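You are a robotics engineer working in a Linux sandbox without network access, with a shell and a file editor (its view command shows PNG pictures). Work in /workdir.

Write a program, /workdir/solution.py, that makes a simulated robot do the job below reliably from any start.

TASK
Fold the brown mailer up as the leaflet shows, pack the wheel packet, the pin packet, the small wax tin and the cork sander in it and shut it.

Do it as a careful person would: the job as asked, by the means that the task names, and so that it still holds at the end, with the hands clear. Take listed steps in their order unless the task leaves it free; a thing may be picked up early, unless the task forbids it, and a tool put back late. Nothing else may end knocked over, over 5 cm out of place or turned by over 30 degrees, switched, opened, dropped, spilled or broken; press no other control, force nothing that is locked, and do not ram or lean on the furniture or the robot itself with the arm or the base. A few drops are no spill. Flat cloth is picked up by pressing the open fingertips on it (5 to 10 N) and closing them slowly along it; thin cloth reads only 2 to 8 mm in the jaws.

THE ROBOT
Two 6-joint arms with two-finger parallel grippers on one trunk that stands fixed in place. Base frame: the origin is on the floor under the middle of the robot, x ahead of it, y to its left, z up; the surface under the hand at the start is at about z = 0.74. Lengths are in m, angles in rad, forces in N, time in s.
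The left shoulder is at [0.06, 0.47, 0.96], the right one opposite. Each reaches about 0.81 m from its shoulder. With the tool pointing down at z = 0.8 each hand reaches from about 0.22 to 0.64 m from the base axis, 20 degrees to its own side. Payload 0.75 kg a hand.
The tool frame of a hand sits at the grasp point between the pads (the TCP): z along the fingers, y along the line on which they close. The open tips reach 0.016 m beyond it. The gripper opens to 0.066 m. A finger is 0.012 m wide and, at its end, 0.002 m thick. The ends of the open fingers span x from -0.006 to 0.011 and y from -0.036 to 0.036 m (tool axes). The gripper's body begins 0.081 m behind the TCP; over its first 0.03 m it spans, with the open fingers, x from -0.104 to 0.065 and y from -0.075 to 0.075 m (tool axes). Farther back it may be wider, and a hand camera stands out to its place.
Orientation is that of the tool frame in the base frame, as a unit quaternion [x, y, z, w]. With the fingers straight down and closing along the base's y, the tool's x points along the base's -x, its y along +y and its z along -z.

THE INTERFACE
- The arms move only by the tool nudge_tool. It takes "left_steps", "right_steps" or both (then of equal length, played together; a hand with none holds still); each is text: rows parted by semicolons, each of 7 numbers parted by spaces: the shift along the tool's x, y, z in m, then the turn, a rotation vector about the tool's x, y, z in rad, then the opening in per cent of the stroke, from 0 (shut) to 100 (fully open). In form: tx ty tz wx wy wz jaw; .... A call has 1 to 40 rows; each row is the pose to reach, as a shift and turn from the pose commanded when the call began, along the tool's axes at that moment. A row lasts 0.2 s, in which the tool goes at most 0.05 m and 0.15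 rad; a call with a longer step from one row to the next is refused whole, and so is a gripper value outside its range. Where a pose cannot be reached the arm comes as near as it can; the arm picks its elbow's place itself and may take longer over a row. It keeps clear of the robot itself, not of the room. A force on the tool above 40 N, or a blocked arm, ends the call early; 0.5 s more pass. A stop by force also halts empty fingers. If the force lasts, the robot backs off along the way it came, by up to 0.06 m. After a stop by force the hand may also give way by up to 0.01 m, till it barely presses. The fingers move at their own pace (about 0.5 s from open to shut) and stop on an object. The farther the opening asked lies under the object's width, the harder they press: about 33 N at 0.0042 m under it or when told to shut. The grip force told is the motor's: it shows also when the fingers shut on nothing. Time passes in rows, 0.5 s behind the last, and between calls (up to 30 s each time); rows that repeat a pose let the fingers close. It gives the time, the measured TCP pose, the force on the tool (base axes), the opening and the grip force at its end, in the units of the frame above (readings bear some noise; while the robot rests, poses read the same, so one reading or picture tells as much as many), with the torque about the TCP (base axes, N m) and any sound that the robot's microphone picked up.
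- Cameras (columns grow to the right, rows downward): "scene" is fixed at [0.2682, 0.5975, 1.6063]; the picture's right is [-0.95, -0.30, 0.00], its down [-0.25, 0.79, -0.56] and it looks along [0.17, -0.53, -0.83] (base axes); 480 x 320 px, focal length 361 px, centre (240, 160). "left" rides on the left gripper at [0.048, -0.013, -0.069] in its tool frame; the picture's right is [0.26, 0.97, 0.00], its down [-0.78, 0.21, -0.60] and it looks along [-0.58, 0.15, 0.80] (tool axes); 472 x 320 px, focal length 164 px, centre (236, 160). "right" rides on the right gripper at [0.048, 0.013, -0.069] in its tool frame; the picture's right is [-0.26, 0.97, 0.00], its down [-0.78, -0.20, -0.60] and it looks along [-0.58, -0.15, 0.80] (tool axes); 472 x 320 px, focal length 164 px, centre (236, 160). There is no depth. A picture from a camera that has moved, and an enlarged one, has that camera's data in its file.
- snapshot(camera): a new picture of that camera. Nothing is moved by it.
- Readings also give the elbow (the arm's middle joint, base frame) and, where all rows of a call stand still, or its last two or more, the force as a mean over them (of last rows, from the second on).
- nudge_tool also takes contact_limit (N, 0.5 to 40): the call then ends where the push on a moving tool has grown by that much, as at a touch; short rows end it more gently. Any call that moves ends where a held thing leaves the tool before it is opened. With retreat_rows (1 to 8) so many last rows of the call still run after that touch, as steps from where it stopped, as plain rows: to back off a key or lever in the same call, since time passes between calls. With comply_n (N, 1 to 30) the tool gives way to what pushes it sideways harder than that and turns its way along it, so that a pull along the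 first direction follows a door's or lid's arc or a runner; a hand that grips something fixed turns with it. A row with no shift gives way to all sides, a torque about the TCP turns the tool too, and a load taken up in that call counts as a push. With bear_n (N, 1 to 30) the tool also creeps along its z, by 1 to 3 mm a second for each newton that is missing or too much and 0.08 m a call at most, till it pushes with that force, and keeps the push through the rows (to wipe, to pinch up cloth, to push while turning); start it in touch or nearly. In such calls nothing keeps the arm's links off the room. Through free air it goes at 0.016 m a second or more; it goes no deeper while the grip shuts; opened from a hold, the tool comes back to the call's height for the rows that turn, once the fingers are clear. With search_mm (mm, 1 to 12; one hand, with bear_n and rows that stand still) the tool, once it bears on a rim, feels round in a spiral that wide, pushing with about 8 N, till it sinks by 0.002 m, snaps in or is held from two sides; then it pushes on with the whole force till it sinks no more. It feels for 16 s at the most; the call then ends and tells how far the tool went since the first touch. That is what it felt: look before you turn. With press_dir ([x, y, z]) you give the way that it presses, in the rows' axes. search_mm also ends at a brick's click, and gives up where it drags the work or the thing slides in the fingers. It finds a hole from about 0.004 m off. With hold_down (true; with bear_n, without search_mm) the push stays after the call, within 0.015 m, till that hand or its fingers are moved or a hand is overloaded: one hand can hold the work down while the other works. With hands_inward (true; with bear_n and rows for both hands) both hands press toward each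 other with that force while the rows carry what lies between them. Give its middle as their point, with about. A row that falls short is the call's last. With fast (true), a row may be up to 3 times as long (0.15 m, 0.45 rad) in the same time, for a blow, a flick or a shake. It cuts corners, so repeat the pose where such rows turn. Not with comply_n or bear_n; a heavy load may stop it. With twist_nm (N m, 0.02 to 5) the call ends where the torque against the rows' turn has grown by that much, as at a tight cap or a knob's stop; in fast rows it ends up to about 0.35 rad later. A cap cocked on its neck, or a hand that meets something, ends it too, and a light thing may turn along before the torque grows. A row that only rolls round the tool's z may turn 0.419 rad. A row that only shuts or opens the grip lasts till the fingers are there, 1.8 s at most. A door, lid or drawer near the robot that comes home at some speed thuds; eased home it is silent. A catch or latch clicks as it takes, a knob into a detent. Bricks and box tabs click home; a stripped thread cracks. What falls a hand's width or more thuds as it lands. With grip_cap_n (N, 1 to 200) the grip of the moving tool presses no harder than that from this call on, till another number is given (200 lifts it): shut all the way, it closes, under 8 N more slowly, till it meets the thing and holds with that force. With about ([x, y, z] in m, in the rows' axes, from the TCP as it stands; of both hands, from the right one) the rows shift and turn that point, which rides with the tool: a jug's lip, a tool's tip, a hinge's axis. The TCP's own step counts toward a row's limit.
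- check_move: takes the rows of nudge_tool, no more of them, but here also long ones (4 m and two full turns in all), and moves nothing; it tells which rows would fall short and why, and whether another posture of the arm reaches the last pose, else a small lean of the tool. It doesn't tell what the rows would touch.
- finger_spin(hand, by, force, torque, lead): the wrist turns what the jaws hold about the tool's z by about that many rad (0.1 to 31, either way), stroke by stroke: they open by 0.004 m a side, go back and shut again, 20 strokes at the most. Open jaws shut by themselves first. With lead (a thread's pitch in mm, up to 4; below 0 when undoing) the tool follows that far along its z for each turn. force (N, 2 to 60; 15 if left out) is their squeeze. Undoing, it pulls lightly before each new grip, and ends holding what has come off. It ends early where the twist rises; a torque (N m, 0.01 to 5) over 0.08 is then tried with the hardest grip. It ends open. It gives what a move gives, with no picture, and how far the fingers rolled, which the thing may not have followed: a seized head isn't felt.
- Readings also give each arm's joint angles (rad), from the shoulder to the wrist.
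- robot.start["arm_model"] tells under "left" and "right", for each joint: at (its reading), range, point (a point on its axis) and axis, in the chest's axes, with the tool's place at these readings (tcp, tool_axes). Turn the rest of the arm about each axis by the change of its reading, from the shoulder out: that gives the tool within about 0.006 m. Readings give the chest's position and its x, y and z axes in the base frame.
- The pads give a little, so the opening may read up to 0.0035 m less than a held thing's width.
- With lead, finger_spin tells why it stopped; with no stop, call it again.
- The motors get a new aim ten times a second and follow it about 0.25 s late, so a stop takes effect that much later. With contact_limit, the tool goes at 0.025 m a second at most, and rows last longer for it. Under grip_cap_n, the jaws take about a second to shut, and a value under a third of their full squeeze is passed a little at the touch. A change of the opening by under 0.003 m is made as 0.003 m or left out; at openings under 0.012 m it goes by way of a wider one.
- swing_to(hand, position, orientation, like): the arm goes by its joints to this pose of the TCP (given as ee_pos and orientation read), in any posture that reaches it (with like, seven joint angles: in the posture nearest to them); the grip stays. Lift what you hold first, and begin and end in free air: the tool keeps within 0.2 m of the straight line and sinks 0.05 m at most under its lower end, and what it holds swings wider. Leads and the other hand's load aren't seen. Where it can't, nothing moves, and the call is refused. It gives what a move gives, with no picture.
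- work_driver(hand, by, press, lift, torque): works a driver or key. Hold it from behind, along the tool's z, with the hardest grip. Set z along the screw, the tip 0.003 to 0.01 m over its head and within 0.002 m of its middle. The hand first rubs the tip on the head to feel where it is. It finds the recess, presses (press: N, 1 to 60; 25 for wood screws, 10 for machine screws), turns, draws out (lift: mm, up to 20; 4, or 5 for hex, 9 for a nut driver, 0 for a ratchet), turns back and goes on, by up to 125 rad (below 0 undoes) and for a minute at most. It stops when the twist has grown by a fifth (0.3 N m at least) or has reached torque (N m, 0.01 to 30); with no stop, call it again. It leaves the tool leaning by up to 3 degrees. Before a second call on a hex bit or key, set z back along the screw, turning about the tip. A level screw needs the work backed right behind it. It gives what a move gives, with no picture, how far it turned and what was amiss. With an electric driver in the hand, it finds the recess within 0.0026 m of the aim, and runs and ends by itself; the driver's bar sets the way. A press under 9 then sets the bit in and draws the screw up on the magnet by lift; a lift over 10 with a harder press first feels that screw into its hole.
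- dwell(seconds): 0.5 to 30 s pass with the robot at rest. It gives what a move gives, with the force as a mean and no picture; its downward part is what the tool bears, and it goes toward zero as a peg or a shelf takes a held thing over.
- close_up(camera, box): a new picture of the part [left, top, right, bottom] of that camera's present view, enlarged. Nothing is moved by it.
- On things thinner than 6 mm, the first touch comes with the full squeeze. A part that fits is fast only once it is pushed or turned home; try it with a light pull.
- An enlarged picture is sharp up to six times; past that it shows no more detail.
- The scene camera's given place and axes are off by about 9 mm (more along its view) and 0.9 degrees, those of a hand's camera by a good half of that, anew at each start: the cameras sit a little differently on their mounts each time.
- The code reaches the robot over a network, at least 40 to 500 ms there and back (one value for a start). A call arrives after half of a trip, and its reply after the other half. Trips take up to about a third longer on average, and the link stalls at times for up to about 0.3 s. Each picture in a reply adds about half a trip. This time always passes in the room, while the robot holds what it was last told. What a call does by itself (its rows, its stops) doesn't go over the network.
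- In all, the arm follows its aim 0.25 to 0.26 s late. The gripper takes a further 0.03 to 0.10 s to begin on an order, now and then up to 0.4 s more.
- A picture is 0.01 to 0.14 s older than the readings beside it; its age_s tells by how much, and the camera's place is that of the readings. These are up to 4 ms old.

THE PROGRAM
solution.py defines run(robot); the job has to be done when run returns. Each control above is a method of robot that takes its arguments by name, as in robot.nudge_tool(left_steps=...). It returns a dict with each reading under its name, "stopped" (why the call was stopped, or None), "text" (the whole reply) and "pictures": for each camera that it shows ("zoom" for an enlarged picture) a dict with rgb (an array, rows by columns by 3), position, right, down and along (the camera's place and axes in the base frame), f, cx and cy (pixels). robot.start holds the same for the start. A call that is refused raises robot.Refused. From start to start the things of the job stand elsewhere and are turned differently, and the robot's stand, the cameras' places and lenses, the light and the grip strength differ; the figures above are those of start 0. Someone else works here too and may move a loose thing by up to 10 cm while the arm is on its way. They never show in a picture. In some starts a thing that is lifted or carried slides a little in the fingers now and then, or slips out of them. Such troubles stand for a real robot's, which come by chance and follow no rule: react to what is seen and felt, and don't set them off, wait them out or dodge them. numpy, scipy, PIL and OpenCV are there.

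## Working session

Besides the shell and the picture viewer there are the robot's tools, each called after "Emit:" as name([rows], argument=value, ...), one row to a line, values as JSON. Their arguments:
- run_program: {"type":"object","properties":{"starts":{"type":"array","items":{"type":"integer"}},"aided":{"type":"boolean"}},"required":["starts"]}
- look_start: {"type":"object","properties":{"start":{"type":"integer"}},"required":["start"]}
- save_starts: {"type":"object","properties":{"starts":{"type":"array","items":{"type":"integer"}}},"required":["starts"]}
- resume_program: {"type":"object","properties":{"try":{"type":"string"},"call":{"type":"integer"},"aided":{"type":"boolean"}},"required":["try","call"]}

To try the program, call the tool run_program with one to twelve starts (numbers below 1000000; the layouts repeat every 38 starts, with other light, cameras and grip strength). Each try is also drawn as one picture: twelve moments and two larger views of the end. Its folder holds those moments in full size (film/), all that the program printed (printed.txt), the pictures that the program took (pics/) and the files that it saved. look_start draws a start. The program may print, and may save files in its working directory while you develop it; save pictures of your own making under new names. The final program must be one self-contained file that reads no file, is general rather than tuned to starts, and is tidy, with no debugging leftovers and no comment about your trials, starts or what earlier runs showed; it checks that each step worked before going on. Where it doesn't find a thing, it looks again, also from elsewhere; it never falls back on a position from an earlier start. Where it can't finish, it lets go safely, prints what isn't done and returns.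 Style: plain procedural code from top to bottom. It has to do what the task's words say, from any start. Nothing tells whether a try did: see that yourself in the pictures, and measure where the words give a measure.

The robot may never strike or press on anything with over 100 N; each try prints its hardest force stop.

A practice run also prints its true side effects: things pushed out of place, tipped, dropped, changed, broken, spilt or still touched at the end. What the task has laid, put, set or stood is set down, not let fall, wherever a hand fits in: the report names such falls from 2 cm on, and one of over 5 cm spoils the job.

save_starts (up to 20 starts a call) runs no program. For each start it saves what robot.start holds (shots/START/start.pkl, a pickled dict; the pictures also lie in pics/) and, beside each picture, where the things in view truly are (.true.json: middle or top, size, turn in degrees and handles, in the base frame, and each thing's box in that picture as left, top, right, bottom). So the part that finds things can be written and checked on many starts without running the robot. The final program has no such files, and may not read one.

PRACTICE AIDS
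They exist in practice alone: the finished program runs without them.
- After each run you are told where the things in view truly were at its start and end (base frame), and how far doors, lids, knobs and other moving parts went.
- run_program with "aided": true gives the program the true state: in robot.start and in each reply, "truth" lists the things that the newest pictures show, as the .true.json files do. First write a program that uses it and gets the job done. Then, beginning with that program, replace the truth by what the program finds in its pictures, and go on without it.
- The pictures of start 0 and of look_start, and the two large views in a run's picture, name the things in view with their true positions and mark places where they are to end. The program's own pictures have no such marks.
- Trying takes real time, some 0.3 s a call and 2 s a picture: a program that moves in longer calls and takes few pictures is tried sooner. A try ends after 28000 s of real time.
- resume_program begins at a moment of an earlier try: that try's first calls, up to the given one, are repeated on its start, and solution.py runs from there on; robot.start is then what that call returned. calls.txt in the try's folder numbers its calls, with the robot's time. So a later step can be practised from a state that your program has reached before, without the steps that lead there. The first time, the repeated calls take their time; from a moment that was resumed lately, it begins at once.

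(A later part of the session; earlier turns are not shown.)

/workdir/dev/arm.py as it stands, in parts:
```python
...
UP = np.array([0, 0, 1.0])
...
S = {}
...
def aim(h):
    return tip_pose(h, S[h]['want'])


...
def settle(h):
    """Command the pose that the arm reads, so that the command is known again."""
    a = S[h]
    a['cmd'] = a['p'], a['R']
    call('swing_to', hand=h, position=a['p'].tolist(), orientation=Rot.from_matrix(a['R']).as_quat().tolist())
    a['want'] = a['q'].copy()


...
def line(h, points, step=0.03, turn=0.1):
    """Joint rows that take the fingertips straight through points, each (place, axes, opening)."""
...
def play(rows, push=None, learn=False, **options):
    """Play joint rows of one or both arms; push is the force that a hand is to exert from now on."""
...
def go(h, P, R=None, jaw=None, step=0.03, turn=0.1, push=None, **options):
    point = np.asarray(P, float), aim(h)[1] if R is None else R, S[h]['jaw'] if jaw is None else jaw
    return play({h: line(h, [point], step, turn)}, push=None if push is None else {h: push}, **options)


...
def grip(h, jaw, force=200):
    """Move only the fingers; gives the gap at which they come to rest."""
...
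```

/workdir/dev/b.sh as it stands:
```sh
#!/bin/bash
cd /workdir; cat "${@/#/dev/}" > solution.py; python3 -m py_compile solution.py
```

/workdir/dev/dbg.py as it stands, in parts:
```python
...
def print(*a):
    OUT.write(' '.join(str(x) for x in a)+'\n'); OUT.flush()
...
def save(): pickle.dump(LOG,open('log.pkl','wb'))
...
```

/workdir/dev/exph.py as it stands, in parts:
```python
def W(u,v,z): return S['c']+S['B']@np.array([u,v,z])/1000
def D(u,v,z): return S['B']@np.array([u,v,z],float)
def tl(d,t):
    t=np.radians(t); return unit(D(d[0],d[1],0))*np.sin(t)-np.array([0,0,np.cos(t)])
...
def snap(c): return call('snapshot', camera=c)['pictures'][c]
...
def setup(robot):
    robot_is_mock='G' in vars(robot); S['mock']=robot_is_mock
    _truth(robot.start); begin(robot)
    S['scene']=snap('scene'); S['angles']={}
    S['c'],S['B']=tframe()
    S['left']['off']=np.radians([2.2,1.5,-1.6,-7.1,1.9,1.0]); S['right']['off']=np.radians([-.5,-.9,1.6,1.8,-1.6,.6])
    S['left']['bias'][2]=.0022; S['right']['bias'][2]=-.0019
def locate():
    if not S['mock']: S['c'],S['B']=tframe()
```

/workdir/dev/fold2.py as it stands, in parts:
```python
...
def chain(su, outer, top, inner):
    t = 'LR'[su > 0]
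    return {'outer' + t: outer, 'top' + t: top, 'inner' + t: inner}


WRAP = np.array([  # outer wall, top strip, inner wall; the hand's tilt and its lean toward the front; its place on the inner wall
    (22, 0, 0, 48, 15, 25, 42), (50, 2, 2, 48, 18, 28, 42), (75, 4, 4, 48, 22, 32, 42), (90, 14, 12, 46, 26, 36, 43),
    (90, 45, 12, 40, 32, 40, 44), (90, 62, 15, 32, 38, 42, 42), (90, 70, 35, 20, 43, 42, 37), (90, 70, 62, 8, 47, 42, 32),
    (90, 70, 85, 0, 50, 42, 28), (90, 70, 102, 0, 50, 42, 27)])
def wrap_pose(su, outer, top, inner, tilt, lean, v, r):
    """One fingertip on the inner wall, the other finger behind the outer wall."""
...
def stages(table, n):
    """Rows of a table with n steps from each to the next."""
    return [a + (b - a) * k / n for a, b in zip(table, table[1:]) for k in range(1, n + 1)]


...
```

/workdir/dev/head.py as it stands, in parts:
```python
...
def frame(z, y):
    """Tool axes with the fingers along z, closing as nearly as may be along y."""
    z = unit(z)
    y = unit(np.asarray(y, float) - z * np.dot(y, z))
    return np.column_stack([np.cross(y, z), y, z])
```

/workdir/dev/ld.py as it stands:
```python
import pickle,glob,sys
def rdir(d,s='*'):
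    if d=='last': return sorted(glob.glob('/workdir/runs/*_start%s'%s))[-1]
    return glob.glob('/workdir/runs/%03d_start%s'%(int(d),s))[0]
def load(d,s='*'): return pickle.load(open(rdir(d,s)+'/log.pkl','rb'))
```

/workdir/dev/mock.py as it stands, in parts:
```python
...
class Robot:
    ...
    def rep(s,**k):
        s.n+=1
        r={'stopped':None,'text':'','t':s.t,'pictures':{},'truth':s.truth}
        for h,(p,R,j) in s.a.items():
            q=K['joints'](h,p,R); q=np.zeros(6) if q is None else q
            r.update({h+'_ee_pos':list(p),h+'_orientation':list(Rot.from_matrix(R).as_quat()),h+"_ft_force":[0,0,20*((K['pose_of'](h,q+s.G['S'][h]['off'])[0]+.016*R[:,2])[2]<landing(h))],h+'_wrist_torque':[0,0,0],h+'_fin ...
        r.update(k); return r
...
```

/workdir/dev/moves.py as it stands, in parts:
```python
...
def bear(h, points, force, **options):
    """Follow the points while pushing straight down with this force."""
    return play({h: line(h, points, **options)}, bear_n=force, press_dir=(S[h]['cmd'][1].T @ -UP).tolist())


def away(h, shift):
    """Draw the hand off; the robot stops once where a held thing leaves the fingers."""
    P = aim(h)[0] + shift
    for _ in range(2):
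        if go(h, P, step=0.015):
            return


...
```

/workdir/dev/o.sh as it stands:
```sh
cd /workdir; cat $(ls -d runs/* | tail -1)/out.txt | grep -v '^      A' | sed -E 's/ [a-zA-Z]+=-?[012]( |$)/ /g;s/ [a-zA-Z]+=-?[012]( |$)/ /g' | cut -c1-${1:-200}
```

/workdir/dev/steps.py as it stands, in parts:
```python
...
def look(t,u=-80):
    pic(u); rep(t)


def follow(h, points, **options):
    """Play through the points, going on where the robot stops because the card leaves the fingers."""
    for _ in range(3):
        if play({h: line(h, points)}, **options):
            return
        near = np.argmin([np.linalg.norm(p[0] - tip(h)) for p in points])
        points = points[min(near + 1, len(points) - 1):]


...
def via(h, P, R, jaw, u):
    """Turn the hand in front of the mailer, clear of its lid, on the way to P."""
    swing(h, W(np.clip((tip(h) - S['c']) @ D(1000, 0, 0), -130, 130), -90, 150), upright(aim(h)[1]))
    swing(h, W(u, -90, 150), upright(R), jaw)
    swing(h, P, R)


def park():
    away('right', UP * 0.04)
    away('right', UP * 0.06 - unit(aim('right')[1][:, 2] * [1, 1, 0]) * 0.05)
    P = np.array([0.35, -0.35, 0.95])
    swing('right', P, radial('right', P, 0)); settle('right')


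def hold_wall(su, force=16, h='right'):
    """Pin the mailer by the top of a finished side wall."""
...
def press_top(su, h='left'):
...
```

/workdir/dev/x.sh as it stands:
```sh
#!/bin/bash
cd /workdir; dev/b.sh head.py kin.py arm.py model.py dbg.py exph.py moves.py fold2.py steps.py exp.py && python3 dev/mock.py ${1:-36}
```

Emit:
resume_program(try="054_start36", call=381, aided=true)

```text
start 36: the program ran to its end; ended at 774 s after 50 calls; force stops 0; side effects: none; picture: runs/055_start36/film.png
truly, at the start (base frame, m): brown mailer middle [0.33, 0.13, 0.741], turned -84.0 degrees; wheel packet middle [0.423, -0.206, 0.765], turned -6.0 degrees; brown mailer inside top [0.334, 0.13, 0.743], turned -84.0 degrees; pin packet middle [0.421, -0.278, 0.765], turned 7.0 degrees; small wax tin middle [0.329, -0.206, 0.765], turned -90.0 degrees; cork sander middle [0.329, -0.278, 0.765], turned -12.0 degrees; goods board middle [0.375, -0.24, 0.748], turned -90.0 degrees; brown mailer right outer wall middle [0.343, 0.008, 0.741], turned to -0.0 degrees (shut 90.0, open 0.0); brown mailer right back ear middle [0.426, 0.024, 0.741], turned to 0.0 degrees (shut 90.0, open 0.0); brown mailer back wall middle [0.416, 0.139, 0.741], turned to -0.0 degrees (shut 90.0, open 0.0); brown mailer right wall top middle [0.346, -0.024, 0.741], turned to 0.0 degrees (shut 90.0, open 0.0); brown mailer right front ear middle [0.258, 0.007, 0.741], turned to -0.0 degrees (shut 90.0, open 0.0); brown mailer front wall middle [0.246, 0.121, 0.741], turned to 0.0 degrees (shut 90.0, open 0.0); brown mailer right inner wall middle [0.35, -0.056, 0.741], turned to 0.0 degrees (shut 90.0, open 0.0); brown mailer right lid wing middle [0.51, 0.045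, 0.741], turned to 0.0 degrees (shut 90.0, open 0.0); brown mailer lid middle [0.499, 0.147, 0.741], turned to -0.0 degrees (shut 90.0, open 0.0)
truly, at the end (base frame, m): brown mailer middle [0.388, 0.211, 0.741], turned 72.0 degrees; wheel packet middle [0.423, -0.206, 0.765], turned -6.0 degrees; brown mailer inside top [0.385, 0.212, 0.743], turned 72.0 degrees; pin packet middle [0.421, -0.278, 0.765], turned 7.0 degrees; small wax tin middle [0.329, -0.206, 0.765], turned -90.0 degrees; cork sander middle [0.329, -0.278, 0.765], turned -12.0 degrees; brown mailer right inner wall middle [0.424, 0.321, 0.809], turned to 32.9 degrees (shut 90.0, open 0.0); brown mailer right front ear middle [0.446, 0.287, 0.769], turned to 89.0 degrees (shut 90.0, open 0.0); brown mailer right lid wing middle [0.365, 0.327, 0.855], turned to 0.7 degrees (shut 90.0, open 0.0); brown mailer right wall top middle [0.43, 0.339, 0.784], turned to 55.9 degrees (shut 90.0, open 0.0); brown mailer right outer wall middle [0.424, 0.32, 0.761], turned to 42.7 degrees (shut 90.0, open 0.0); brown mailer right back ear middle [0.386, 0.308, 0.77], turned to 85.6 degrees (shut 90.0, open 0.0); brown mailer lid middle [0.333, 0.229, 0.854], turned to 0.2 degrees (shut 90.0, open 0.0); brown mailer front wall middle [0.442, 0.193, 0.77], turned to 90.2 degrees (shut 90.0, open 0.0); brown mailer back wall middle [0.334, 0.228, 0.771], turned to 88.8 degrees (shut 90.0, open 0.0); brown mailer tuck flap middle [0.331, 0.229, 0.935], turned to -0.0 degrees (shut 90.0, open 0.0)
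truly, parts that move: brown mailer right outer wall turns from 90 (shut) to 0 (open) degrees: -0 at the start, -0 to 90.4 on the way, 42.7 at the end; brown mailer right back ear turns from 90 (shut) to 0 (open) degrees: 0 at the start, -9.6 to 165.9 on the way, 85.6 at the end; brown mailer back wall turns from 90 (shut) to 0 (open) degrees: -0 at the start, -0 to 88.8 on the way, 88.8 at the end; brown mailer right wall top turns from 90 (shut) to 0 (open) degrees: 0 at the start, -0.1 to 99 on the way, 55.9 at the end; brown mailer right front ear turns from 90 (shut) to 0 (open) degrees: -0 at the start, -20.8 to 169 on the way, 89 at the end; brown mailer front wall turns from 90 (shut) to 0 (open) degrees: 0 at the start, 0 to 90.4 on the way, 90.2 at the end; brown mailer right inner wall turns from 90 (shut) to 0 (open) degrees: 0 at the start, 0 to 60.4 on the way, 32.9 at the end; brown mailer right lid wing turns from 90 (shut) to 0 (open) degrees: 0 at the start, 0 to 0.8 on the way, 0.7 at the end
```

```bash
cd /workdir; dev/o.sh 200 | sed 's/earBL=90 //;s/innerL=8. //;s/outerL=90 //;s/topL=9. //'; tail -1 $(ls -d runs/* | tail -1)/calls.txt
```

```text
#14 held r [-79.4 -15.7  60.8] F [-7.  3. 14.] g50.1 | box [ 1. -1.  1.] 76.0 0 back=89 earFR=88 front=90 
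#20 behind l [199.   22.9  34.6] F [ 3. -6. -3.] g11.5 | box [ 1. -1.  1.] 76.0 0 earBR=85 front=90 outerR=31 
#21 over l [75.  40.7 57.5] F [1. 5. 3.] g63.8 | box [ 1. -1.  1.] 76.0 0 earBR=90 earFR=90 innerR=12 outerR=90 topR=66
#22 wrapped l [76.4 41.1 46.5] F [1. 6. 3.] g52.6 | box [ 1. -1.  1.] 76.0 0 earBR=90 earFR=90 innerR=11 outerR=90 topR=88
#23 wrapped l [82.6 40.8 40.4] F [2. 5. 4.] g34.9 | box [ 1. -1.  1.] 76.0 0 earBR=90 earFR=90 innerR=27 outerR=90 topR=98
move cut short: stopped in row 6 (left hand): the held thing left the tool; the commanded pose is now the measured one
#25 wrapped l [88.2 41.2 38.2] F [ 4. -5.  4.] g22.3 | box [ 1. -1.  1.] 76.0 0 earBR=90 earFR=90 innerR=51 outerR=90 topR=99
#26 wrapped l [90.5 40.6 38. ] F [0. 0. 4.] g17.5 | box [ 1. -2.  1.] 76.0 0 earBR=90 earFR=90 innerR=60 outerR=90 topR=99
#28 squeezed l [90.7 40.6 38. ] F [1. 0. 4.] g17.4 | box [ 1. -2.  1.] 76.0 0 earBR=90 earFR=90 innerR=60 outerR=90 topR=98
#29 bear l [90.6 40.5 37.9] F [ 5.  7. 12.] g17.4 | box [ 1. -2.  1.] 76.0 0 earBR=90 earFR=90 innerR=60 outerR=90 topR=98
#30 bear l [90.6 40.4 37.8] F [ 6. 12. 17.] g17.4 | box [ 1. -2.  1.] 76.0 0 earBR=90 earFR=90 innerR=60 outerR=90 topR=98
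#31 bear l [90.5 40.2 37.6] F [ 7. 14. 23.] g17.4 | box [ 1. -2.  1.] 76.0 0 earBR=90 earFR=90 innerR=60 outerR=90 topR=98
#32 bear l [90.6 40.2 37.8] F [ 6. 13. 24.] g17.4 | box [ 1. -2.  1.] 76.0 0 earBR=90 earFR=90 innerR=60 outerR=90 topR=98
#33 open l [87.8 39.  28.6] F [2. 4. 7.] g24.1 | box [ 1. -2.  1.] 76.0 0 earBR=90 earFR=90 innerR=57 outerR=90 topR=98
#36 off l [ 88.4  17.8 115.8] F [ 1. -1.  2.] g23.2 | box [ 3. -4.  2.] 75.0 0 earBR=86 innerR=34 topR=58 
#42 press 12 l [ 86.3 -35.2  62.4] F [ 0.  5. 15.] g0.0 | box [ 3. -5.  1.] 74.0 0 earBR=90 earFR=89 innerR=48 outerR=38 topR=75 
#43 press 22 l [ 84.6 -42.2  62.2] F [ 1.  6. 19.] g0.0 | box [ 3. -9.  1.] 72.0 0 earBR=93 earFR=92 innerR=51 outerR=39 topR=72 
#46 off l [ 86.1 -31.7  91.6] F [-0. -1.  1.] g0.0 | box [ 3. -9.  1.] 72.0 0 earBR=86 earFR=89 innerR=34 topR=58 
431 774.1 s swing_to
```

```bash
cd /workdir
python3 - <<'E'
import sys; sys.path.insert(0,'/workdir/dev')
from ld import *
L=load(54,'36')
for k in (87,88,89): print(k,L[k-1][0],L[k-1][2].get('t'))
E
sed -n 392,402p runs/054_start36/calls.txt
cat > dev/exp.py <<'E'
def run(robot):
    setup(robot)
    try:
        h='left'
        for f in (20,26,200):
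            grip(h,0,f); rep('cap %d'%f)
        grip(h,36); rep('open'); away(h,-aim(h)[1][:,2]*.03+UP*.07); look('off',80)
    except Trouble as e: print('TROUBLE',e)
    finally:
        save()
E
dev/x.sh | tail -1
```

```text
87 nudge_tool 719.5
88 nudge_tool 725.0
89 nudge_tool 726.5
392 703.4 s nudge_tool
393 707.7 s nudge_tool
394 709.8 s nudge_tool
395 711.3 s nudge_tool
396 712.8 s nudge_tool
397 719.5 s nudge_tool
398 725.0 s nudge_tool
399 726.5 s nudge_tool
400 726.6 s close_up
401 728.4 s nudge_tool
402 730.1 s nudge_tool
ok 36 11 calls 8 s
```

Emit:
resume_program(try="054_start36", call=399, aided=true)

```text
start 36: the program ran to its end; ended at 737 s after 10 calls; force stops 0; side effects: post box left roll is still touched; picture: runs/056_start36/film.png
truly, at the start (base frame, m): brown mailer middle [0.33, 0.13, 0.741], turned -84.0 degrees; wheel packet middle [0.423, -0.206, 0.765], turned -6.0 degrees; brown mailer inside top [0.334, 0.13, 0.743], turned -84.0 degrees; pin packet middle [0.421, -0.278, 0.765], turned 7.0 degrees; small wax tin middle [0.329, -0.206, 0.765], turned -90.0 degrees; cork sander middle [0.329, -0.278, 0.765], turned -12.0 degrees; goods board middle [0.375, -0.24, 0.748], turned -90.0 degrees; brown mailer right outer wall middle [0.343, 0.008, 0.741], turned to -0.0 degrees (shut 90.0, open 0.0); brown mailer right back ear middle [0.426, 0.024, 0.741], turned to 0.0 degrees (shut 90.0, open 0.0); brown mailer back wall middle [0.416, 0.139, 0.741], turned to -0.0 degrees (shut 90.0, open 0.0); brown mailer right wall top middle [0.346, -0.024, 0.741], turned to 0.0 degrees (shut 90.0, open 0.0); brown mailer right front ear middle [0.258, 0.007, 0.741], turned to -0.0 degrees (shut 90.0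, open 0.0); brown mailer front wall middle [0.246, 0.121, 0.741], turned to 0.0 degrees (shut 90.0, open 0.0); brown mailer right inner wall middle [0.35, -0.056, 0.741], turned to 0.0 degrees (shut 90.0, open 0.0); brown mailer right lid wing middle [0.51, 0.045, 0.741], turned to 0.0 degrees (shut 90.0, open 0.0); brown mailer lid middle [0.499, 0.147, 0.741], turned to -0.0 degrees (shut 90.0, open 0.0)
truly, at the end (base frame, m): brown mailer middle [0.389, 0.223, 0.748], turned 74.0 degrees; wheel packet middle [0.423, -0.206, 0.765], turned -6.0 degrees; brown mailer inside top [0.385, 0.224, 0.749], turned 74.0 degrees; pin packet middle [0.421, -0.278, 0.765], turned 7.0 degrees; small wax tin middle [0.329, -0.206, 0.765], turned -90.0 degrees; cork sander middle [0.329, -0.278, 0.765], turned -12.0 degrees; brown mailer left wall top middle [0.362, 0.133, 0.799], turned to 94.1 degrees (shut 90.0, open 0.0); brown mailer left outer wall middle [0.362, 0.131, 0.771], turned to 89.6 degrees (shut 90.0, open 0.0); brown mailer left inner wall middle [0.364, 0.138, 0.771], turned to 86.3 degrees (shut 90.0, open 0.0); brown mailer right inner wall middle [0.417, 0.318, 0.823], turned to 38.0 degrees (shut 90.0, open 0.0); brown mailer right lid wing middle [0.359, 0.331, 0.869], turned to 0.7 degrees (shut 90.0, open 0.0); brown mailer right wall top middle [0.424, 0.342, 0.805], turned to 56.3 degrees (shut 90.0, open 0.0); brown mailer left lid wing middle [0.301, 0.133, 0.854], turned to 1.3 degrees (shut 90.0, open 0.0); brown mailer right back ear middle [0.383, 0.318, 0.782], turned to 85.7 degrees (shut 90.0, open 0.0); brown mailer right outer wall middle [0.42, 0.328, 0.778], turned to 51.4 degrees (shut 90.0, open 0.0); brown mailer right front ear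 middle [0.444, 0.298, 0.782], turned to 89.1 degrees (shut 90.0, open 0.0)
truly, parts that move: brown mailer right outer wall turns from 90 (shut) to 0 (open) degrees: -0 at the start, -0 to 90.4 on the way, 51.4 at the end; brown mailer right back ear turns from 90 (shut) to 0 (open) degrees: 0 at the start, 0 to 90 on the way, 85.7 at the end; brown mailer back wall turns from 90 (shut) to 0 (open) degrees: -0 at the start, -0 to 88.8 on the way, 88.8 at the end; brown mailer right wall top turns from 90 (shut) to 0 (open) degrees: 0 at the start, 0 to 97.6 on the way, 56.3 at the end; brown mailer right front ear turns from 90 (shut) to 0 (open) degrees: -0 at the start, -0 to 90 on the way, 89.1 at the end; brown mailer front wall turns from 90 (shut) to 0 (open) degrees: 0 at the start, 0 to 90.3 on the way, 90.3 at the end; brown mailer right inner wall turns from 90 (shut) to 0 (open) degrees: 0 at the start, 0 to 69.5 on the way, 38 at the end; brown mailer right lid wing turns from 90 (shut) to 0 (open) degrees: 0 at the start, 0 to 0.7 on the way, 0.7 at the end
```

```bash
cd /workdir; dev/o.sh 200 | sed 's/earBL=90 //;s/innerL=8. //;s/outerL=90 //;s/topL=9. //'; tail -1 $(ls -d runs/* | tail -1)/calls.txt
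```

```text
#5 cap 20 l [88.6 40.5 29.5] F [ 0. -1.  9.] g19.3 | box [0. 0. 1.] 76.0 0 back=89 earBR=89 earFR=90 front=90 innerR=66 outerR=89 topR=96 
#6 cap 26 l [89.  40.4 29.5] F [0. 0. 8.] g18.8 | box [0. 0. 1.] 76.0 0 back=89 earBR=89 earFR=90 front=90 innerR=69 outerR=89 topR=93 
#7 cap 200 l [89.  40.4 29.5] F [ 1. -1.  8.] g18.6 | box [0. 0. 1.] 76.0 0 back=89 earBR=89 earFR=90 front=90 innerR=70 outerR=89 topR=93 
#8 open l [88.1 40.9 28.3] F [-1. -1.  4.] g23.8 | box [0. 0. 1.] 76.0 0 back=89 earBR=89 earFR=89 front=90 innerR=66 outerR=89 topR=92 
#10 off l [ 89.2  17.1 117.4] F [-1.  2. -2.] g23.5 | box [ 4. -4.  8.] 74.0 4 back=89 earBR=86 earFR=89 front=90 innerR=38 outerR=51 topR=56 
409 736.5 s close_up
```

```bash
cd /workdir
cat > dev/exp.py <<'E'
def wrap2(su,h='left'):
    T=WRAP[:8].copy(); T[:,4]=12; T[:,5]=-8; T[:,6]=44; T[5:,1:3]=[(65,12),(95,15),(98,45)]; T[6:,3]=(18,4)
    P, R, j = wrap_pose(su, *T[0])
    out = D(su * .05, 0, .015)
    via(h, P + out + UP * .12, R, j, su * 160); go(h, P + out, learn=True); S['angles'].update(chain(su, np.nan, 0, 0)); go(h, P, step=.015); rep('behind')
    S['angles'].update({k + 'LR'[su > 0]: np.nan for k in ('earF', 'earB')})
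    follow(h, [wrap_pose(su, *r) for r in stages(T[:6], 6)]); rep('over')
    follow(h, [wrap_pose(su, *r) for r in stages(T[5:], 6)]); rep('wrapped')
    R=frame(tl((0,1),12),D(-su,0,0)*-su)
    follow(h, [(W(su*(96-g/2),-8,z),R,g/.66) for g,z in((32,20),(29,14),(28,10))]); rep('low')
    for f in (8,14,20,200):
        grip(h,0,f); rep('cap %d'%f)
    look('squeezed',80)
    for f in (8,14): bear(h, [(*aim(h), 0)] * 4, f); rep('bear')
    grip(h, 36); rep('open'); away(h, UP * .09); settle(h); look('off', su * 80)
def run(robot):
    setup(robot)
    try:
        S['angles']={'back':89,'front':88,'earBL':90,'earFL':90,'earBR':85,'earFR':85,**chain(-1,90,90,90),**chain(1,34,0,0)}
        h='left'
        hold_wall(-1); snap('scene'); locate(); wrap2(1)
    except Trouble as e: print('TROUBLE',e)
    finally:
        save()
E
BOX=.375,.219,76 N=5 dev/x.sh; grep TROUBLE /tmp/mock/out.txt
```

```text
ok 36 34 calls 48 s
```

Emit:
resume_program(try="054_start36", call=381, aided=true)

```text
start 36: the program ran to its end; ended at 746 s after 38 calls; force stops 0; side effects: post box left roll is still touched; picture: runs/057_start36/film.png
truly, at the start (base frame, m): brown mailer middle [0.33, 0.13, 0.741], turned -84.0 degrees; wheel packet middle [0.423, -0.206, 0.765], turned -6.0 degrees; brown mailer inside top [0.334, 0.13, 0.743], turned -84.0 degrees; pin packet middle [0.421, -0.278, 0.765], turned 7.0 degrees; small wax tin middle [0.329, -0.206, 0.765], turned -90.0 degrees; cork sander middle [0.329, -0.278, 0.765], turned -12.0 degrees; goods board middle [0.375, -0.24, 0.748], turned -90.0 degrees; brown mailer right outer wall middle [0.343, 0.008, 0.741], turned to -0.0 degrees (shut 90.0, open 0.0); brown mailer right back ear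 middle [0.426, 0.024, 0.741], turned to 0.0 degrees (shut 90.0, open 0.0); brown mailer back wall middle [0.416, 0.139, 0.741], turned to -0.0 degrees (shut 90.0, open 0.0); brown mailer right wall top middle [0.346, -0.024, 0.741], turned to 0.0 degrees (shut 90.0, open 0.0); brown mailer right front ear middle [0.258, 0.007, 0.741], turned to -0.0 degrees (shut 90.0, open 0.0); brown mailer front wall middle [0.246, 0.121, 0.741], turned to 0.0 degrees (shut 90.0, open 0.0); brown mailer right inner wall middle [0.35, -0.056, 0.741], turned to 0.0 degrees (shut 90.0, open 0.0); brown mailer right lid wing middle [0.51, 0.045, 0.741], turned to 0.0 degrees (shut 90.0, open 0.0); brown mailer lid middle [0.499, 0.147, 0.741], turned to -0.0 degrees (shut 90.0, open 0.0)
truly, at the end (base frame, m): brown mailer middle [0.39, 0.222, 0.744], turned 74.0 degrees; wheel packet middle [0.423, -0.206, 0.765], turned -6.0 degrees; brown mailer inside top [0.386, 0.223, 0.745], turned 74.0 degrees; pin packet middle [0.421, -0.278, 0.765], turned 7.0 degrees; small wax tin middle [0.329, -0.206, 0.765], turned -90.0 degrees; cork sander middle [0.329, -0.278, 0.765], turned -12.0 degrees; brown mailer left wall top middle [0.365, 0.134, 0.799], turned to 95.1 degrees (shut 90.0, open 0.0); brown mailer left outer wall middle [0.364, 0.131, 0.771], turned to 89.5 degrees (shut 90.0, open 0.0); brown mailer left inner wall middle [0.366, 0.138, 0.77], turned to 85.1 degrees (shut 90.0, open 0.0); brown mailer right inner wall middle [0.417, 0.318, 0.812], turned to 41.6 degrees (shut 90.0, open 0.0); brown mailer right lid wing middle [0.36, 0.335, 0.86], turned to 0.7 degrees (shut 90.0, open 0.0); brown mailer right wall top middle [0.424, 0.344, 0.796], turned to 57.2 degrees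 (shut 90.0, open 0.0); brown mailer left lid wing middle [0.304, 0.136, 0.855], turned to 1.3 degrees (shut 90.0, open 0.0); brown mailer right front ear middle [0.445, 0.299, 0.774], turned to 89.0 degrees (shut 90.0, open 0.0); brown mailer right back ear middle [0.384, 0.318, 0.774], turned to 85.8 degrees (shut 90.0, open 0.0); brown mailer right outer wall middle [0.42, 0.328, 0.77], turned to 52.0 degrees (shut 90.0, open 0.0)
truly, parts that move: brown mailer right outer wall turns from 90 (shut) to 0 (open) degrees: -0 at the start, -0 to 90.4 on the way, 52 at the end; brown mailer right back ear turns from 90 (shut) to 0 (open) degrees: 0 at the start, 0 to 90.2 on the way, 85.8 at the end; brown mailer back wall turns from 90 (shut) to 0 (open) degrees: -0 at the start, -0 to 88.7 on the way, 88.7 at the end; brown mailer right wall top turns from 90 (shut) to 0 (open) degrees: 0 at the start, 0 to 99.2 on the way, 57.2 at the end; brown mailer right front ear turns from 90 (shut) to 0 (open) degrees: -0 at the start, -0 to 90.3 on the way, 89 at the end; brown mailer front wall turns from 90 (shut) to 0 (open) degrees: 0 at the start, 0 to 90.3 on the way, 90.3 at the end; brown mailer right inner wall turns from 90 (shut) to 0 (open) degrees: 0 at the start, 0 to 74.2 on the way, 41.6 at the end; brown mailer right lid wing turns from 90 (shut) to 0 (open) degrees: 0 at the start, 0 to 0.7 on the way, 0.7 at the end
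```

```bash
cd /workdir; dev/o.sh 200 | sed 's/earBL=90 //;s/innerL=8. //;s/outerL=90 //;s/topL=9. //'; tail -1 $(ls -d runs/* | tail -1)/calls.txt
```

```text
#14 held r [-77.  -15.   59.9] F [-9.  4. 12.] g50.1 | box [ 1. -2.  1.] 76.0 0 back=89 earFR=88 front=90 
#20 behind l [200.7  -9.9  35.8] F [ 4. -6. -3.] g11.5 | box [ 3. -0.  1.] 76.0 0 back=89 earBR=85 earFR=88 front=90 outerR=32 
#21 over l [ 75.2 -10.1  58.8] F [ 2. -6.  1.] g63.8 | box [ 3. -1.  1.] 76.0 0 back=89 earBR=90 earFR=90 front=90 innerR=13 outerR=90 topR=63 
#22 wrapped l [81.6 -9.7 24.4] F [3. 7. 5.] g38.2 | box [ 3. -1.  1.] 76.0 0 back=89 earBR=90 earFR=90 front=90 innerR=39 outerR=90 topR=99 
move cut short: stopped in row 3 (left hand): the held thing left the tool; the commanded pose is now the measured one
#24 low l [ 87.4 -11.2  13.7] F [ 4. -4.  6.] g27.4 | box [ 3. -1.  1.] 76.0 0 back=89 earBR=90 earFR=90 front=90 innerR=59 outerR=90 topR=99 
#25 cap 8 l [ 87.4 -11.2  13.5] F [ 5. -3.  3.] g26.9 | box [ 3. -1.  1.] 76.0 0 back=89 earBR=90 earFR=90 front=90 innerR=59 outerR=90 topR=99 
#26 cap 14 l [ 87.7 -11.1  13.7] F [ 6. -1.  2.] g26.2 | box [ 3. -1.  1.] 76.0 0 back=89 earBR=90 earFR=90 front=90 innerR=60 outerR=90 topR=98 
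#27 cap 20 l [ 87.8 -11.3  13.6] F [ 6. -1.  2.] g25.3 | box [ 3. -1.  1.] 76.0 0 back=89 earBR=90 earFR=90 front=90 innerR=64 outerR=90 topR=95 
#29 cap 200 l [ 88.5 -11.2  13.6] F [ 8. -2.  2.] g23.7 | box [ 3. -1.  1.] 76.0 0 back=89 earBR=90 earFR=90 front=90 innerR=72 outerR=90 topR=90 
#30 squeezed l [ 88.5 -11.2  13.6] F [ 8. -2.  2.] g23.7 | box [ 3. -1.  1.] 76.0 0 back=89 earBR=90 earFR=90 front=90 innerR=72 outerR=90 topR=90 
#31 bear l [ 88.5 -11.4  13.4] F [10.  9. 10.] g23.4 | box [ 3. -1.  1.] 76.0 0 back=89 earBR=90 earFR=90 front=90 innerR=73 outerR=90 topR=89 
#32 bear l [ 88.6 -12.1  13.4] F [10. 13. 16.] g23.2 | box [ 3. -1.  1.] 76.0 0 back=89 earBR=90 earFR=90 front=90 innerR=74 outerR=90 topR=88 
#34 open l [ 87.2 -12.4   9.2] F [7. 5. 9.] g25.3 | box [ 3. -2.  1.] 76.0 0 back=89 earBR=90 earFR=90 front=90 innerR=73 outerR=90 topR=89 
move cut short: stopped in row 6 (left hand): the held thing left the tool; the commanded pose is now the measured one
#38 off l [ 82.  -10.2 107.1] F [0. 1. 1.] g23.0 | box [ 5. -5.  4.] 74.0 1 earBR=86 earFR=89 front=90 innerR=42 outerR=52 topR=57 
419 746.2 s close_up
```

```bash
cd /workdir
cat > dev/exp.py <<'E'
def pinch_pose(su,tilt,lean,v,z,gap):
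    """inner fingertip's place when the jaws have shut on the wall; gap is the extra opening"""
    t,l=np.radians([tilt,lean]); y=np.array([-su*np.cos(t),0,np.sin(t)]); zz=np.array([-su*np.sin(t),np.tan(l),-np.cos(t)])
    shut=9+max(0,(60-z)*np.tan(-t-.13))
    return W(*(np.array([su*85.5,v,z])-y*(shut-gap)/2)),frame(D(*zz),D(*y)*-su),(shut+gap)/.66
def wrap2(su,h='left'):
    T=np.array([(22, 0, 0, 48, 15, 25, 42), (50, 2, 2, 48, 18, 28, 42), (75, 4, 4, 48, 22, 32, 42), (90, 14, 12, 46, 26, 36, 42),
    (90, 45, 12, 40, 32, 40, 42), (90, 65, 12, 32, 38, 42, 42), (90, 90, 15, 18, 40, 42, 40), (90, 90, 45, 2, 40, 42, 38)])
    P, R, j = wrap_pose(su, *T[0])
    out = D(su * .05, 0, .015)
    via(h, P + out + UP * .12, R, j, su * 160); go(h, P + out, learn=True); S['angles'].update(chain(su, np.nan, 0, 0)); go(h, P, step=.015); rep('behind')
    S['angles'].update({k + 'LR'[su > 0]: np.nan for k in ('earF', 'earB')})
    follow(h, [wrap_pose(su, *r) for r in stages(T, 5)]); rep('wrapped')
    P,R,j=pinch_pose(su,-17,40,42,25,15); follow(h,[(P,R,j)],step=.004,turn=.04); rep('tilted')
    grip(h,j,18)
    follow(h,[pinch_pose(su,-17,40,42,25+(15-g)*.25,g) for g in np.arange(14,-5,-1.)]); rep('closed')
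    grip(h,0,18); look('squeezed',80)
    follow(h,[pinch_pose(su,t,40+(17+t)*.6,42,28,0)[:2]+(0,) for t in range(-16,1)]); rep('level')
    for f in (10,16,22,22): bear(h, [(*aim(h), 0)] * 5, f); rep('bear')
    grip(h, 36); rep('open'); away(h, -aim(h)[1][:, 2] * .03 + UP * .07); settle(h); look('off', su * 80)
def run(robot):
    setup(robot)
    try:
        S['angles']={'back':89,'front':88,'earBL':90,'earFL':90,'earBR':85,'earFR':85,**chain(-1,90,90,90),**chain(1,34,0,0)}
        h='left'
        hold_wall(-1); snap('scene'); locate(); wrap2(1); press_top(1); park()
    except Trouble as e: print('TROUBLE',e)
    finally:
        save()
E
python3 - <<'E'
s=open('/workdir/dev/steps.py').read()
s=s.replace("def follow(h, points, **options):","def follow(h, points, step=0.03, turn=0.1, **options):").replace("if play({h: line(h, points)}, **options):","if play({h: line(h, points, step, turn)}, **options):")
open('/workdir/dev/steps.py','w').write(s)
E
BOX=.375,.219,76 N=5 dev/x.sh; grep TROUBLE /tmp/mock/out.txt
```

```text
ok 36 49 calls 84 s
```

Emit:
resume_program(try="054_start36", call=381, aided=true)

```text
start 36: the program ran to its end; ended at 778 s after 49 calls; force stops 0; side effects: none; picture: runs/058_start36/film.png
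truly, at the start (base frame, m): brown mailer middle [0.33, 0.13, 0.741], turned -84.0 degrees; wheel packet middle [0.423, -0.206, 0.765], turned -6.0 degrees; brown mailer inside top [0.334, 0.13, 0.743], turned -84.0 degrees; pin packet middle [0.421, -0.278, 0.765], turned 7.0 degrees; small wax tin middle [0.329, -0.206, 0.765], turned -90.0 degrees; cork sander middle [0.329, -0.278, 0.765], turned -12.0 degrees; goods board middle [0.375, -0.24, 0.748], turned -90.0 degrees; brown mailer right outer wall middle [0.343, 0.008, 0.741], turned to -0.0 degrees (shut 90.0, open 0.0); brown mailer right back ear middle [0.426, 0.024, 0.741], turned to 0.0 degrees (shut 90.0, open 0.0); brown mailer back wall middle [0.416, 0.139, 0.741], turned to -0.0 degrees (shut 90.0, open 0.0); brown mailer right wall top middle [0.346, -0.024, 0.741], turned to 0.0 degrees (shut 90.0, open 0.0); brown mailer right front ear middle [0.258, 0.007, 0.741], turned to -0.0 degrees (shut 90.0, open 0.0); brown mailer front wall middle [0.246, 0.121, 0.741], turned to 0.0 degrees (shut 90.0, open 0.0); brown mailer right inner wall middle [0.35, -0.056, 0.741], turned to 0.0 degrees (shut 90.0, open 0.0); brown mailer right lid wing middle [0.51, 0.045, 0.741], turned to 0.0 degrees (shut 90.0, open 0.0); brown mailer lid middle [0.499, 0.147, 0.741], turned to -0.0 degrees (shut 90.0, open 0.0)
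truly, at the end (base frame, m): brown mailer middle [0.387, 0.21, 0.741], turned 73.0 degrees; wheel packet middle [0.423, -0.206, 0.765], turned -6.0 degrees; brown mailer inside top [0.384, 0.211, 0.743], turned 73.0 degrees; pin packet middle [0.421, -0.278, 0.765], turned 7.0 degrees; small wax tin middle [0.329, -0.206, 0.765], turned -90.0 degrees; cork sander middle [0.329, -0.278, 0.765], turned -12.0 degrees; brown mailer right wall top middle [0.414, 0.296, 0.799], turned to 92.8 degrees (shut 90.0, open 0.0); brown mailer right front ear middle [0.444, 0.287, 0.769], turned to 89.5 degrees (shut 90.0, open 0.0); brown mailer right inner wall middle [0.413, 0.293, 0.771], turned to 86.4 degrees (shut 90.0, open 0.0); brown mailer right outer wall middle [0.415, 0.3, 0.771], turned to 89.5 degrees (shut 90.0, open 0.0); brown mailer right lid wing middle [0.363, 0.326, 0.855], turned to 0.7 degrees (shut 90.0, open 0.0); brown mailer right back ear middle [0.383, 0.306, 0.769], turned to 89.5 degrees (shut 90.0, open 0.0); brown mailer front wall middle [0.441, 0.194, 0.77], turned to 90.3 degrees (shut 90.0, open 0.0); brown mailer lid middle [0.332, 0.227, 0.854], turned to -0.1 degrees (shut 90.0, open 0.0); brown mailer back wall middle [0.333, 0.227, 0.771], turned to 89.4 degrees (shut 90.0, open 0.0); brown mailer tuck flap middle [0.331, 0.227, 0.935], turned to -0.0 degrees (shut 90.0, open 0.0)
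truly, parts that move: brown mailer right outer wall turns from 90 (shut) to 0 (open) degrees: -0 at the start, -0 to 90.4 on the way, 89.5 at the end; brown mailer right back ear turns from 90 (shut) to 0 (open) degrees: 0 at the start, 0 to 90 on the way, 89.5 at the end; brown mailer back wall turns from 90 (shut) to 0 (open) degrees: -0 at the start, -0 to 89.4 on the way, 89.4 at the end; brown mailer right wall top turns from 90 (shut) to 0 (open) degrees: 0 at the start, 0 to 99.4 on the way, 92.8 at the end; brown mailer right front ear turns from 90 (shut) to 0 (open) degrees: -0 at the start, -0 to 90 on the way, 89.5 at the end; brown mailer front wall turns from 90 (shut) to 0 (open) degrees: 0 at the start, 0 to 90.3 on the way, 90.3 at the end; brown mailer right inner wall turns from 90 (shut) to 0 (open) degrees: 0 at the start, 0 to 114.8 on the way, 86.4 at the end; brown mailer right lid wing turns from 90 (shut) to 0 (open) degrees: 0 at the start, 0 to 0.7 on the way, 0.7 at the end
```

```bash
cd /workdir; dev/o.sh 200 | sed 's/earBL=90 //;s/innerL=8. //;s/outerL=90 //;s/topL=9. //'; tail -1 $(ls -d runs/* | tail -1)/calls.txt
```

```text
#13 held r [-78.2 -15.3  60.1] F [-8.  4. 13.] g50.3 | box [ 0. -2.  1.] 76.0 0 back=89 earFR=88 front=90 
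#19 behind l [198.   22.7  36.4] F [ 4. -6. -3.] g11.5 | box [ 2. -0.  1.] 76.0 0 back=89 earBR=85 earFR=88 front=90 outerR=32 
#20 wrapped l [80.6 41.1 33.7] F [4. 6. 3.] g38.6 | box [ 2. -0.  1.] 76.0 0 back=89 earBR=90 earFR=90 front=90 innerR=32 outerR=90 topR=99 
move cut short: stopped in row 4 (left hand): the held thing left the tool; the commanded pose is now the measured one
#22 tilted l [90.  37.4 32.2] F [7. 9. 3.] g30.2 | box [ 3. -2.  2.] 75.0 1 back=89 earBR=90 earFR=90 front=90 innerR=57 outerR=90 topR=99 
#24 closed l [97.5 37.5 39.5] F [ 1. -9. -4.] g12.7 | box [ 4. -2.  4.] 75.0 2 back=89 earBR=90 earFR=90 front=90 innerR=111 outerR=90 topR=69 
#26 squeezed l [97.6 37.5 39.6] F [ 2. -8. -5.] g12.7 | box [ 4. -2.  4.] 75.0 2 back=89 earBR=90 earFR=90 front=90 innerR=111 outerR=90 topR=69 
#27 level l [96.9 37.7 34.5] F [6. 8. 2.] g8.3 | box [ 2. -4.  1.] 75.0 0 back=89 earBR=90 earFR=90 front=90 innerR=115 outerR=90 topR=65 
#28 bear l [96.9 37.6 34.3] F [ 9. 11. 13.] g8.3 | box [ 2. -4.  1.] 75.0 0 back=89 earBR=90 earFR=90 front=90 innerR=114 outerR=90 topR=66 
#29 bear l [96.8 37.5 33.6] F [ 8. -5. 20.] g8.5 | box [ 2. -4.  1.] 75.0 0 back=89 earBR=90 earFR=90 front=90 innerR=110 outerR=90 topR=70 
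#30 bear l [96.7 37.5 33.2] F [ 8. -2. 21.] g8.5 | box [ 2. -4.  1.] 75.0 0 back=89 earBR=90 earFR=90 front=90 innerR=108 outerR=90 topR=73 
#31 bear l [96.7 37.8 32.5] F [ 8.  2. 23.] g8.5 | box [ 2. -4.  1.] 75.0 0 back=89 earBR=90 earFR=90 front=90 innerR=104 outerR=90 topR=76 
#32 open l [90.3 40.8 19.8] F [3. 3. 7.] g23.8 | box [ 2. -4.  1.] 75.0 0 back=89 earBR=90 earFR=90 front=90 innerR=103 outerR=90 topR=76 
#35 off l [ 89.9  17.5 108.3] F [ 0. -1.  1.] g23.7 | box [ 2. -5.  1.] 74.0 0 back=89 earBR=90 earFR=90 front=90 innerR=100 outerR=90 topR=79 
   SOUND heard: click, click
#41 press 12 l [ 86.7 -34.2  59.7] F [ 2.  9. 13.] g0.0 | box [ 3. -5.  1.] 74.0 0 back=89 earBR=90 earFR=90 front=90 innerR=91 outerR=90 topR=89 
#42 press 22 l [ 82.9 -44.6  56.5] F [ 1.  5. 17.] g0.0 | box [ 3. -8.  1.] 72.0 0 back=89 earBR=90 earFR=90 front=90 innerR=86 outerR=90 topR=94 
#45 off l [ 86.4 -30.8  82.7] F [-1. -1.  2.] g0.0 | box [ 3. -8.  1.] 72.0 0 back=89 earBR=90 earFR=90 front=90 innerR=86 outerR=90 topR=93 
430 777.7 s swing_to
```

```bash
cd /workdir; cp dev/exp.py dev/exp_wrap3.py
python3 - <<'E'
import json,numpy as np
for st in range(38):
    th={}
    for c in ['scene','left','right']:
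        for t in json.load(open(f'/workdir/shots/{st}/pics/000_{c}.true.json'))['things']: th[t['name']]=t
    row=''
    for n in('wheel packet','pin packet','small wax tin','cork sander'):
        if n not in th: row+='   --            '; continue
        x,y,_=th[n]['centre']; row+=' %.2f,%5.2f R%.2f L%.2f %4d|'%(x,y,np.hypot(x-.06,y+.47),np.hypot(x-.06,y-.47),th[n]['yaw'])
    b=th.get('goods board'); print('%2d'%st,row,b and (np.round(b['centre'][:2],2),b['yaw']))
print(th['wheel packet'],th['small wax tin'],th['cork sander'])
E
```

```text
 0  0.38,-0.19 R0.42 L0.73 -167| 0.36,-0.12 R0.46 L0.66 -154| 0.47,-0.16 R0.51 L0.75  109| 0.45,-0.09 R0.54 L0.68 -173| (array([ 0.41, -0.14]), 109.0)
 1  0.30,-0.12 R0.42 L0.64  180| 0.29,-0.05 R0.48 L0.57 -167| 0.39,-0.11 R0.49 L0.67   96| 0.38,-0.04 R0.54 L0.60  174| (array([ 0.34, -0.08]), 96.0)
 2  0.33,-0.04 R0.50 L0.58   69| 0.40,-0.07 R0.53 L0.63   82| 0.30,-0.14 R0.42 L0.65  -15| 0.37,-0.15 R0.45 L0.70   63| (array([ 0.35, -0.1 ]), -15.0)
 3  0.37,-0.19 R0.41 L0.73  121| 0.42,-0.15 R0.48 L0.72  134| 0.42,-0.27 R0.42 L0.82   37| 0.48,-0.22 R0.49 L0.81  115| (array([ 0.42, -0.21]), 37.0)
 4  0.34,-0.16 R0.42 L0.69   75| 0.41,-0.17 R0.46 L0.73   88| 0.33,-0.25 R0.35 L0.77   -9| 0.40,-0.26 R0.40 L0.81   69| (array([ 0.37, -0.21]), -9.0)
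 5  0.47,-0.15 R0.53 L0.74   -8| 0.47,-0.22 R0.48 L0.80    5| 0.38,-0.14 R0.46 L0.69  -92| 0.38,-0.22 R0.41 L0.76  -14| (array([ 0.42, -0.18]), -92.0)
 6  0.34,-0.08 R0.48 L0.61  104| 0.41,-0.06 R0.54 L0.63  117| 0.37,-0.17 R0.43 L0.71   20| 0.44,-0.14 R0.50 L0.72   98| (array([ 0.39, -0.11]), 20.0)
 7  0.52,-0.01 R0.66 L0.66   -6| 0.52,-0.08 R0.61 L0.72    7| 0.43,-0.01 R0.59 L0.60  -90| 0.43,-0.08 R0.54 L0.66  -12| (array([ 0.48, -0.04]), -90.0)
 8  0.41,-0.09 R0.52 L0.66  116| 0.47,-0.05 R0.59 L0.66  129| 0.46,-0.17 R0.50 L0.75   32| 0.52,-0.13 R0.57 L0.76  110| (array([ 0.46, -0.11]), 32.0)
 9  0.46,-0.06 R0.57 L0.67  101| 0.53,-0.04 R0.63 L0.69  114| 0.48,-0.15 R0.53 L0.75   17| 0.55,-0.13 R0.60 L0.78   95| None
10  0.38,-0.09 R0.49 L0.64   78| 0.45,-0.10 R0.54 L0.69   91| 0.37,-0.18 R0.42 L0.72   -6| 0.44,-0.19 R0.47 L0.76   72| (array([ 0.4 , -0.14]), -6.0)
11  0.34,-0.13 R0.44 L0.66  163| 0.35,-0.06 R0.50 L0.61  176| 0.43,-0.15 R0.49 L0.72   79| 0.44,-0.08 R0.55 L0.67  157| (array([ 0.39, -0.11]), 79.0)
12  0.39,-0.11 R0.48 L0.67 -132| 0.33,-0.07 R0.48 L0.60 -119| 0.44,-0.04 R0.58 L0.63  144| 0.38, 0.01 R0.58 L0.57 -138| (array([ 0.39, -0.05]), 144.0)
13  0.32,-0.13 R0.43 L0.65  101| 0.39,-0.11 R0.49 L0.67  114| 0.35,-0.22 R0.38 L0.75   17| 0.42,-0.20 R0.45 L0.76   95| None
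14  0.47,-0.11 R0.55 L0.71   -6| 0.47,-0.18 R0.50 L0.77    7| 0.38,-0.11 R0.48 L0.66  -90| 0.38,-0.18 R0.43 L0.72  -12| (array([ 0.42, -0.14]), -90.0)
15  0.47,-0.02 R0.61 L0.64   -2| 0.47,-0.09 R0.56 L0.69   11| 0.38,-0.02 R0.55 L0.59  -86| 0.38,-0.10 R0.49 L0.65   -8| (array([ 0.42, -0.05]), -86.0)
16  0.40,-0.14 R0.48 L0.69  178| 0.40,-0.06 R0.53 L0.63 -169| 0.49,-0.13 R0.55 L0.74   94| 0.49,-0.06 R0.59 L0.68  172| (array([ 0.44, -0.1 ]), 94.0)
17  0.46,-0.20 R0.48 L0.78  -80| 0.39,-0.21 R0.41 L0.76  -67| 0.43,-0.11 R0.52 L0.69 -164| 0.36,-0.13 R0.46 L0.67  -86| None
18  0.48,-0.15 R0.53 L0.75  -35| 0.44,-0.21 R0.46 L0.78  -22| 0.40,-0.10 R0.50 L0.66 -119| 0.36,-0.16 R0.43 L0.70  -41| (array([ 0.42, -0.15]), -119.0)
19  0.33,-0.15 R0.42 L0.68  161| 0.35,-0.08 R0.49 L0.62  174| 0.43,-0.17 R0.47 L0.74   77| 0.44,-0.10 R0.53 L0.69  155| (array([ 0.39, -0.13]), 77.0)
20  0.34,-0.19 R0.39 L0.72  122| 0.40,-0.15 R0.47 L0.70  135| 0.40,-0.27 R0.39 L0.81   38| 0.45,-0.22 R0.46 L0.80  116| (array([ 0.4 , -0.21]), 38.0)
21  0.42,-0.24 R0.43 L0.80  -84| 0.35,-0.25 R0.36 L0.78  -71| 0.40,-0.15 R0.47 L0.71 -168| 0.33,-0.16 R0.41 L0.69  -90| (array([ 0.38, -0.2 ]), -168.0)
22  0.52,-0.18 R0.54 L0.79  -59| 0.46,-0.22 R0.47 L0.80  -46| 0.46,-0.10 R0.54 L0.70 -143| 0.40,-0.15 R0.47 L0.71  -65| (array([ 0.46, -0.16]), -143.0)
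23  0.37,-0.17 R0.44 L0.71   -5| 0.37,-0.24 R0.39 L0.77    8| 0.28,-0.17 R0.37 L0.67  -89| 0.28,-0.24 R0.32 L0.74  -11| None
24  0.42,-0.16 R0.48 L0.72   -6| 0.42,-0.23 R0.43 L0.79    7| 0.33,-0.16 R0.41 L0.68  -90| 0.33,-0.23 R0.36 L0.75  -12| (array([ 0.38, -0.19]), -90.0)
25  0.42,-0.11 R0.51 L0.68   -6| 0.42,-0.18 R0.46 L0.74    7| 0.33,-0.11 R0.45 L0.64  -90| 0.33,-0.18 R0.40 L0.70  -12| (array([ 0.38, -0.14]), -90.0)
26  0.52,-0.01 R0.65 L0.67   -3| 0.52,-0.09 R0.60 L0.72   10| 0.42,-0.02 R0.58 L0.61  -87| 0.43,-0.09 R0.53 L0.67   -9| (array([ 0.47, -0.05]), -87.0)
27  0.42,-0.06 R0.55 L0.64   -6| 0.42,-0.13 R0.50 L0.70    7| 0.33,-0.06 R0.49 L0.59  -90| 0.33,-0.13 R0.44 L0.66  -12| (array([ 0.38, -0.09]), -90.0)
28  0.42,-0.21 R0.44 L0.77  -54| 0.37,-0.26 R0.37 L0.79  -41| 0.36,-0.14 R0.44 L0.68 -138| 0.31,-0.19 R0.37 L0.71  -60| (array([ 0.37, -0.2 ]), -138.0)
29  0.33,-0.20 R0.39 L0.72 -180| 0.33,-0.12 R0.44 L0.65 -167| 0.43,-0.19 R0.46 L0.75   96| 0.42,-0.11 R0.50 L0.68  174| (array([ 0.38, -0.16]), 96.0)
30  0.36,-0.19 R0.41 L0.73   88| 0.44,-0.19 R0.47 L0.76  101| 0.37,-0.28 R0.36 L0.82    4| 0.44,-0.28 R0.43 L0.84   82| (array([ 0.4 , -0.24]), 4.0)
31  0.48,-0.06 R0.59 L0.67  -18| 0.46,-0.13 R0.53 L0.72   -5| 0.39,-0.04 R0.54 L0.61 -102| 0.37,-0.11 R0.47 L0.66  -24| (array([ 0.42, -0.08]), -102.0)
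32  0.37,-0.21 R0.41 L0.75 -119| 0.31,-0.18 R0.38 L0.70 -106| 0.41,-0.12 R0.49 L0.69  157| 0.34,-0.10 R0.47 L0.63 -125| (array([ 0.36, -0.15]), 157.0)
33  0.47,-0.16 R0.51 L0.75   66| 0.54,-0.18 R0.56 L0.81   79| 0.44,-0.25 R0.44 L0.81  -18| 0.51,-0.27 R0.49 L0.86   60| (array([ 0.48, -0.21]), -18.0)
34  0.38,-0.14 R0.46 L0.68 -165| 0.36,-0.07 R0.50 L0.61 -152| 0.47,-0.10 R0.55 L0.70  111| 0.44,-0.04 R0.58 L0.63 -171| (array([ 0.41, -0.09]), 111.0)
35  0.44,-0.12 R0.52 L0.70 -116| 0.38,-0.09 R0.49 L0.65 -103| 0.47,-0.03 R0.60 L0.65  160| 0.41,-0.01 R0.58 L0.59 -122| (array([ 0.43, -0.06]), 160.0)
36  0.42,-0.21 R0.45 L0.77   -6| 0.42,-0.28 R0.41 L0.83    7| 0.33,-0.21 R0.38 L0.73  -90| 0.33,-0.28 R0.33 L0.79  -12| (array([ 0.38, -0.24]), -90.0)
37  0.47,-0.16 R0.52 L0.75   -6| 0.47,-0.23 R0.48 L0.81    7| 0.38,-0.16 R0.45 L0.70  -90| 0.38,-0.23 R0.40 L0.77  -12| None
{'name': 'wheel packet', 'centre': [0.473, -0.156, 0.765], 'size': [0.052, 0.036, 0.018], 'yaw': -6.0, 'tilt': 0, 'foot_top_z': [0.756, 0.774], 'box': [305, 76, 332, 108]} {'name': 'small wax tin', 'centre': [0.379, -0.156, 0.765], 'size': [0.04, 0.04, 0.017], 'yaw': -90.0, 'tilt': 0, 'foot_top_z': [0.756, 0.773], 'box': [307, 17, 337, 49]} {'name': 'cork sander', 'centre': [0.379, -0.228, 0.765], 'size': [0.048, 0.026, 0.018], 'yaw': -12.0, 'tilt': 0, 'foot_top_z': [0.756, 0.774], 'box': [266, 27, 287, 62]}
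```

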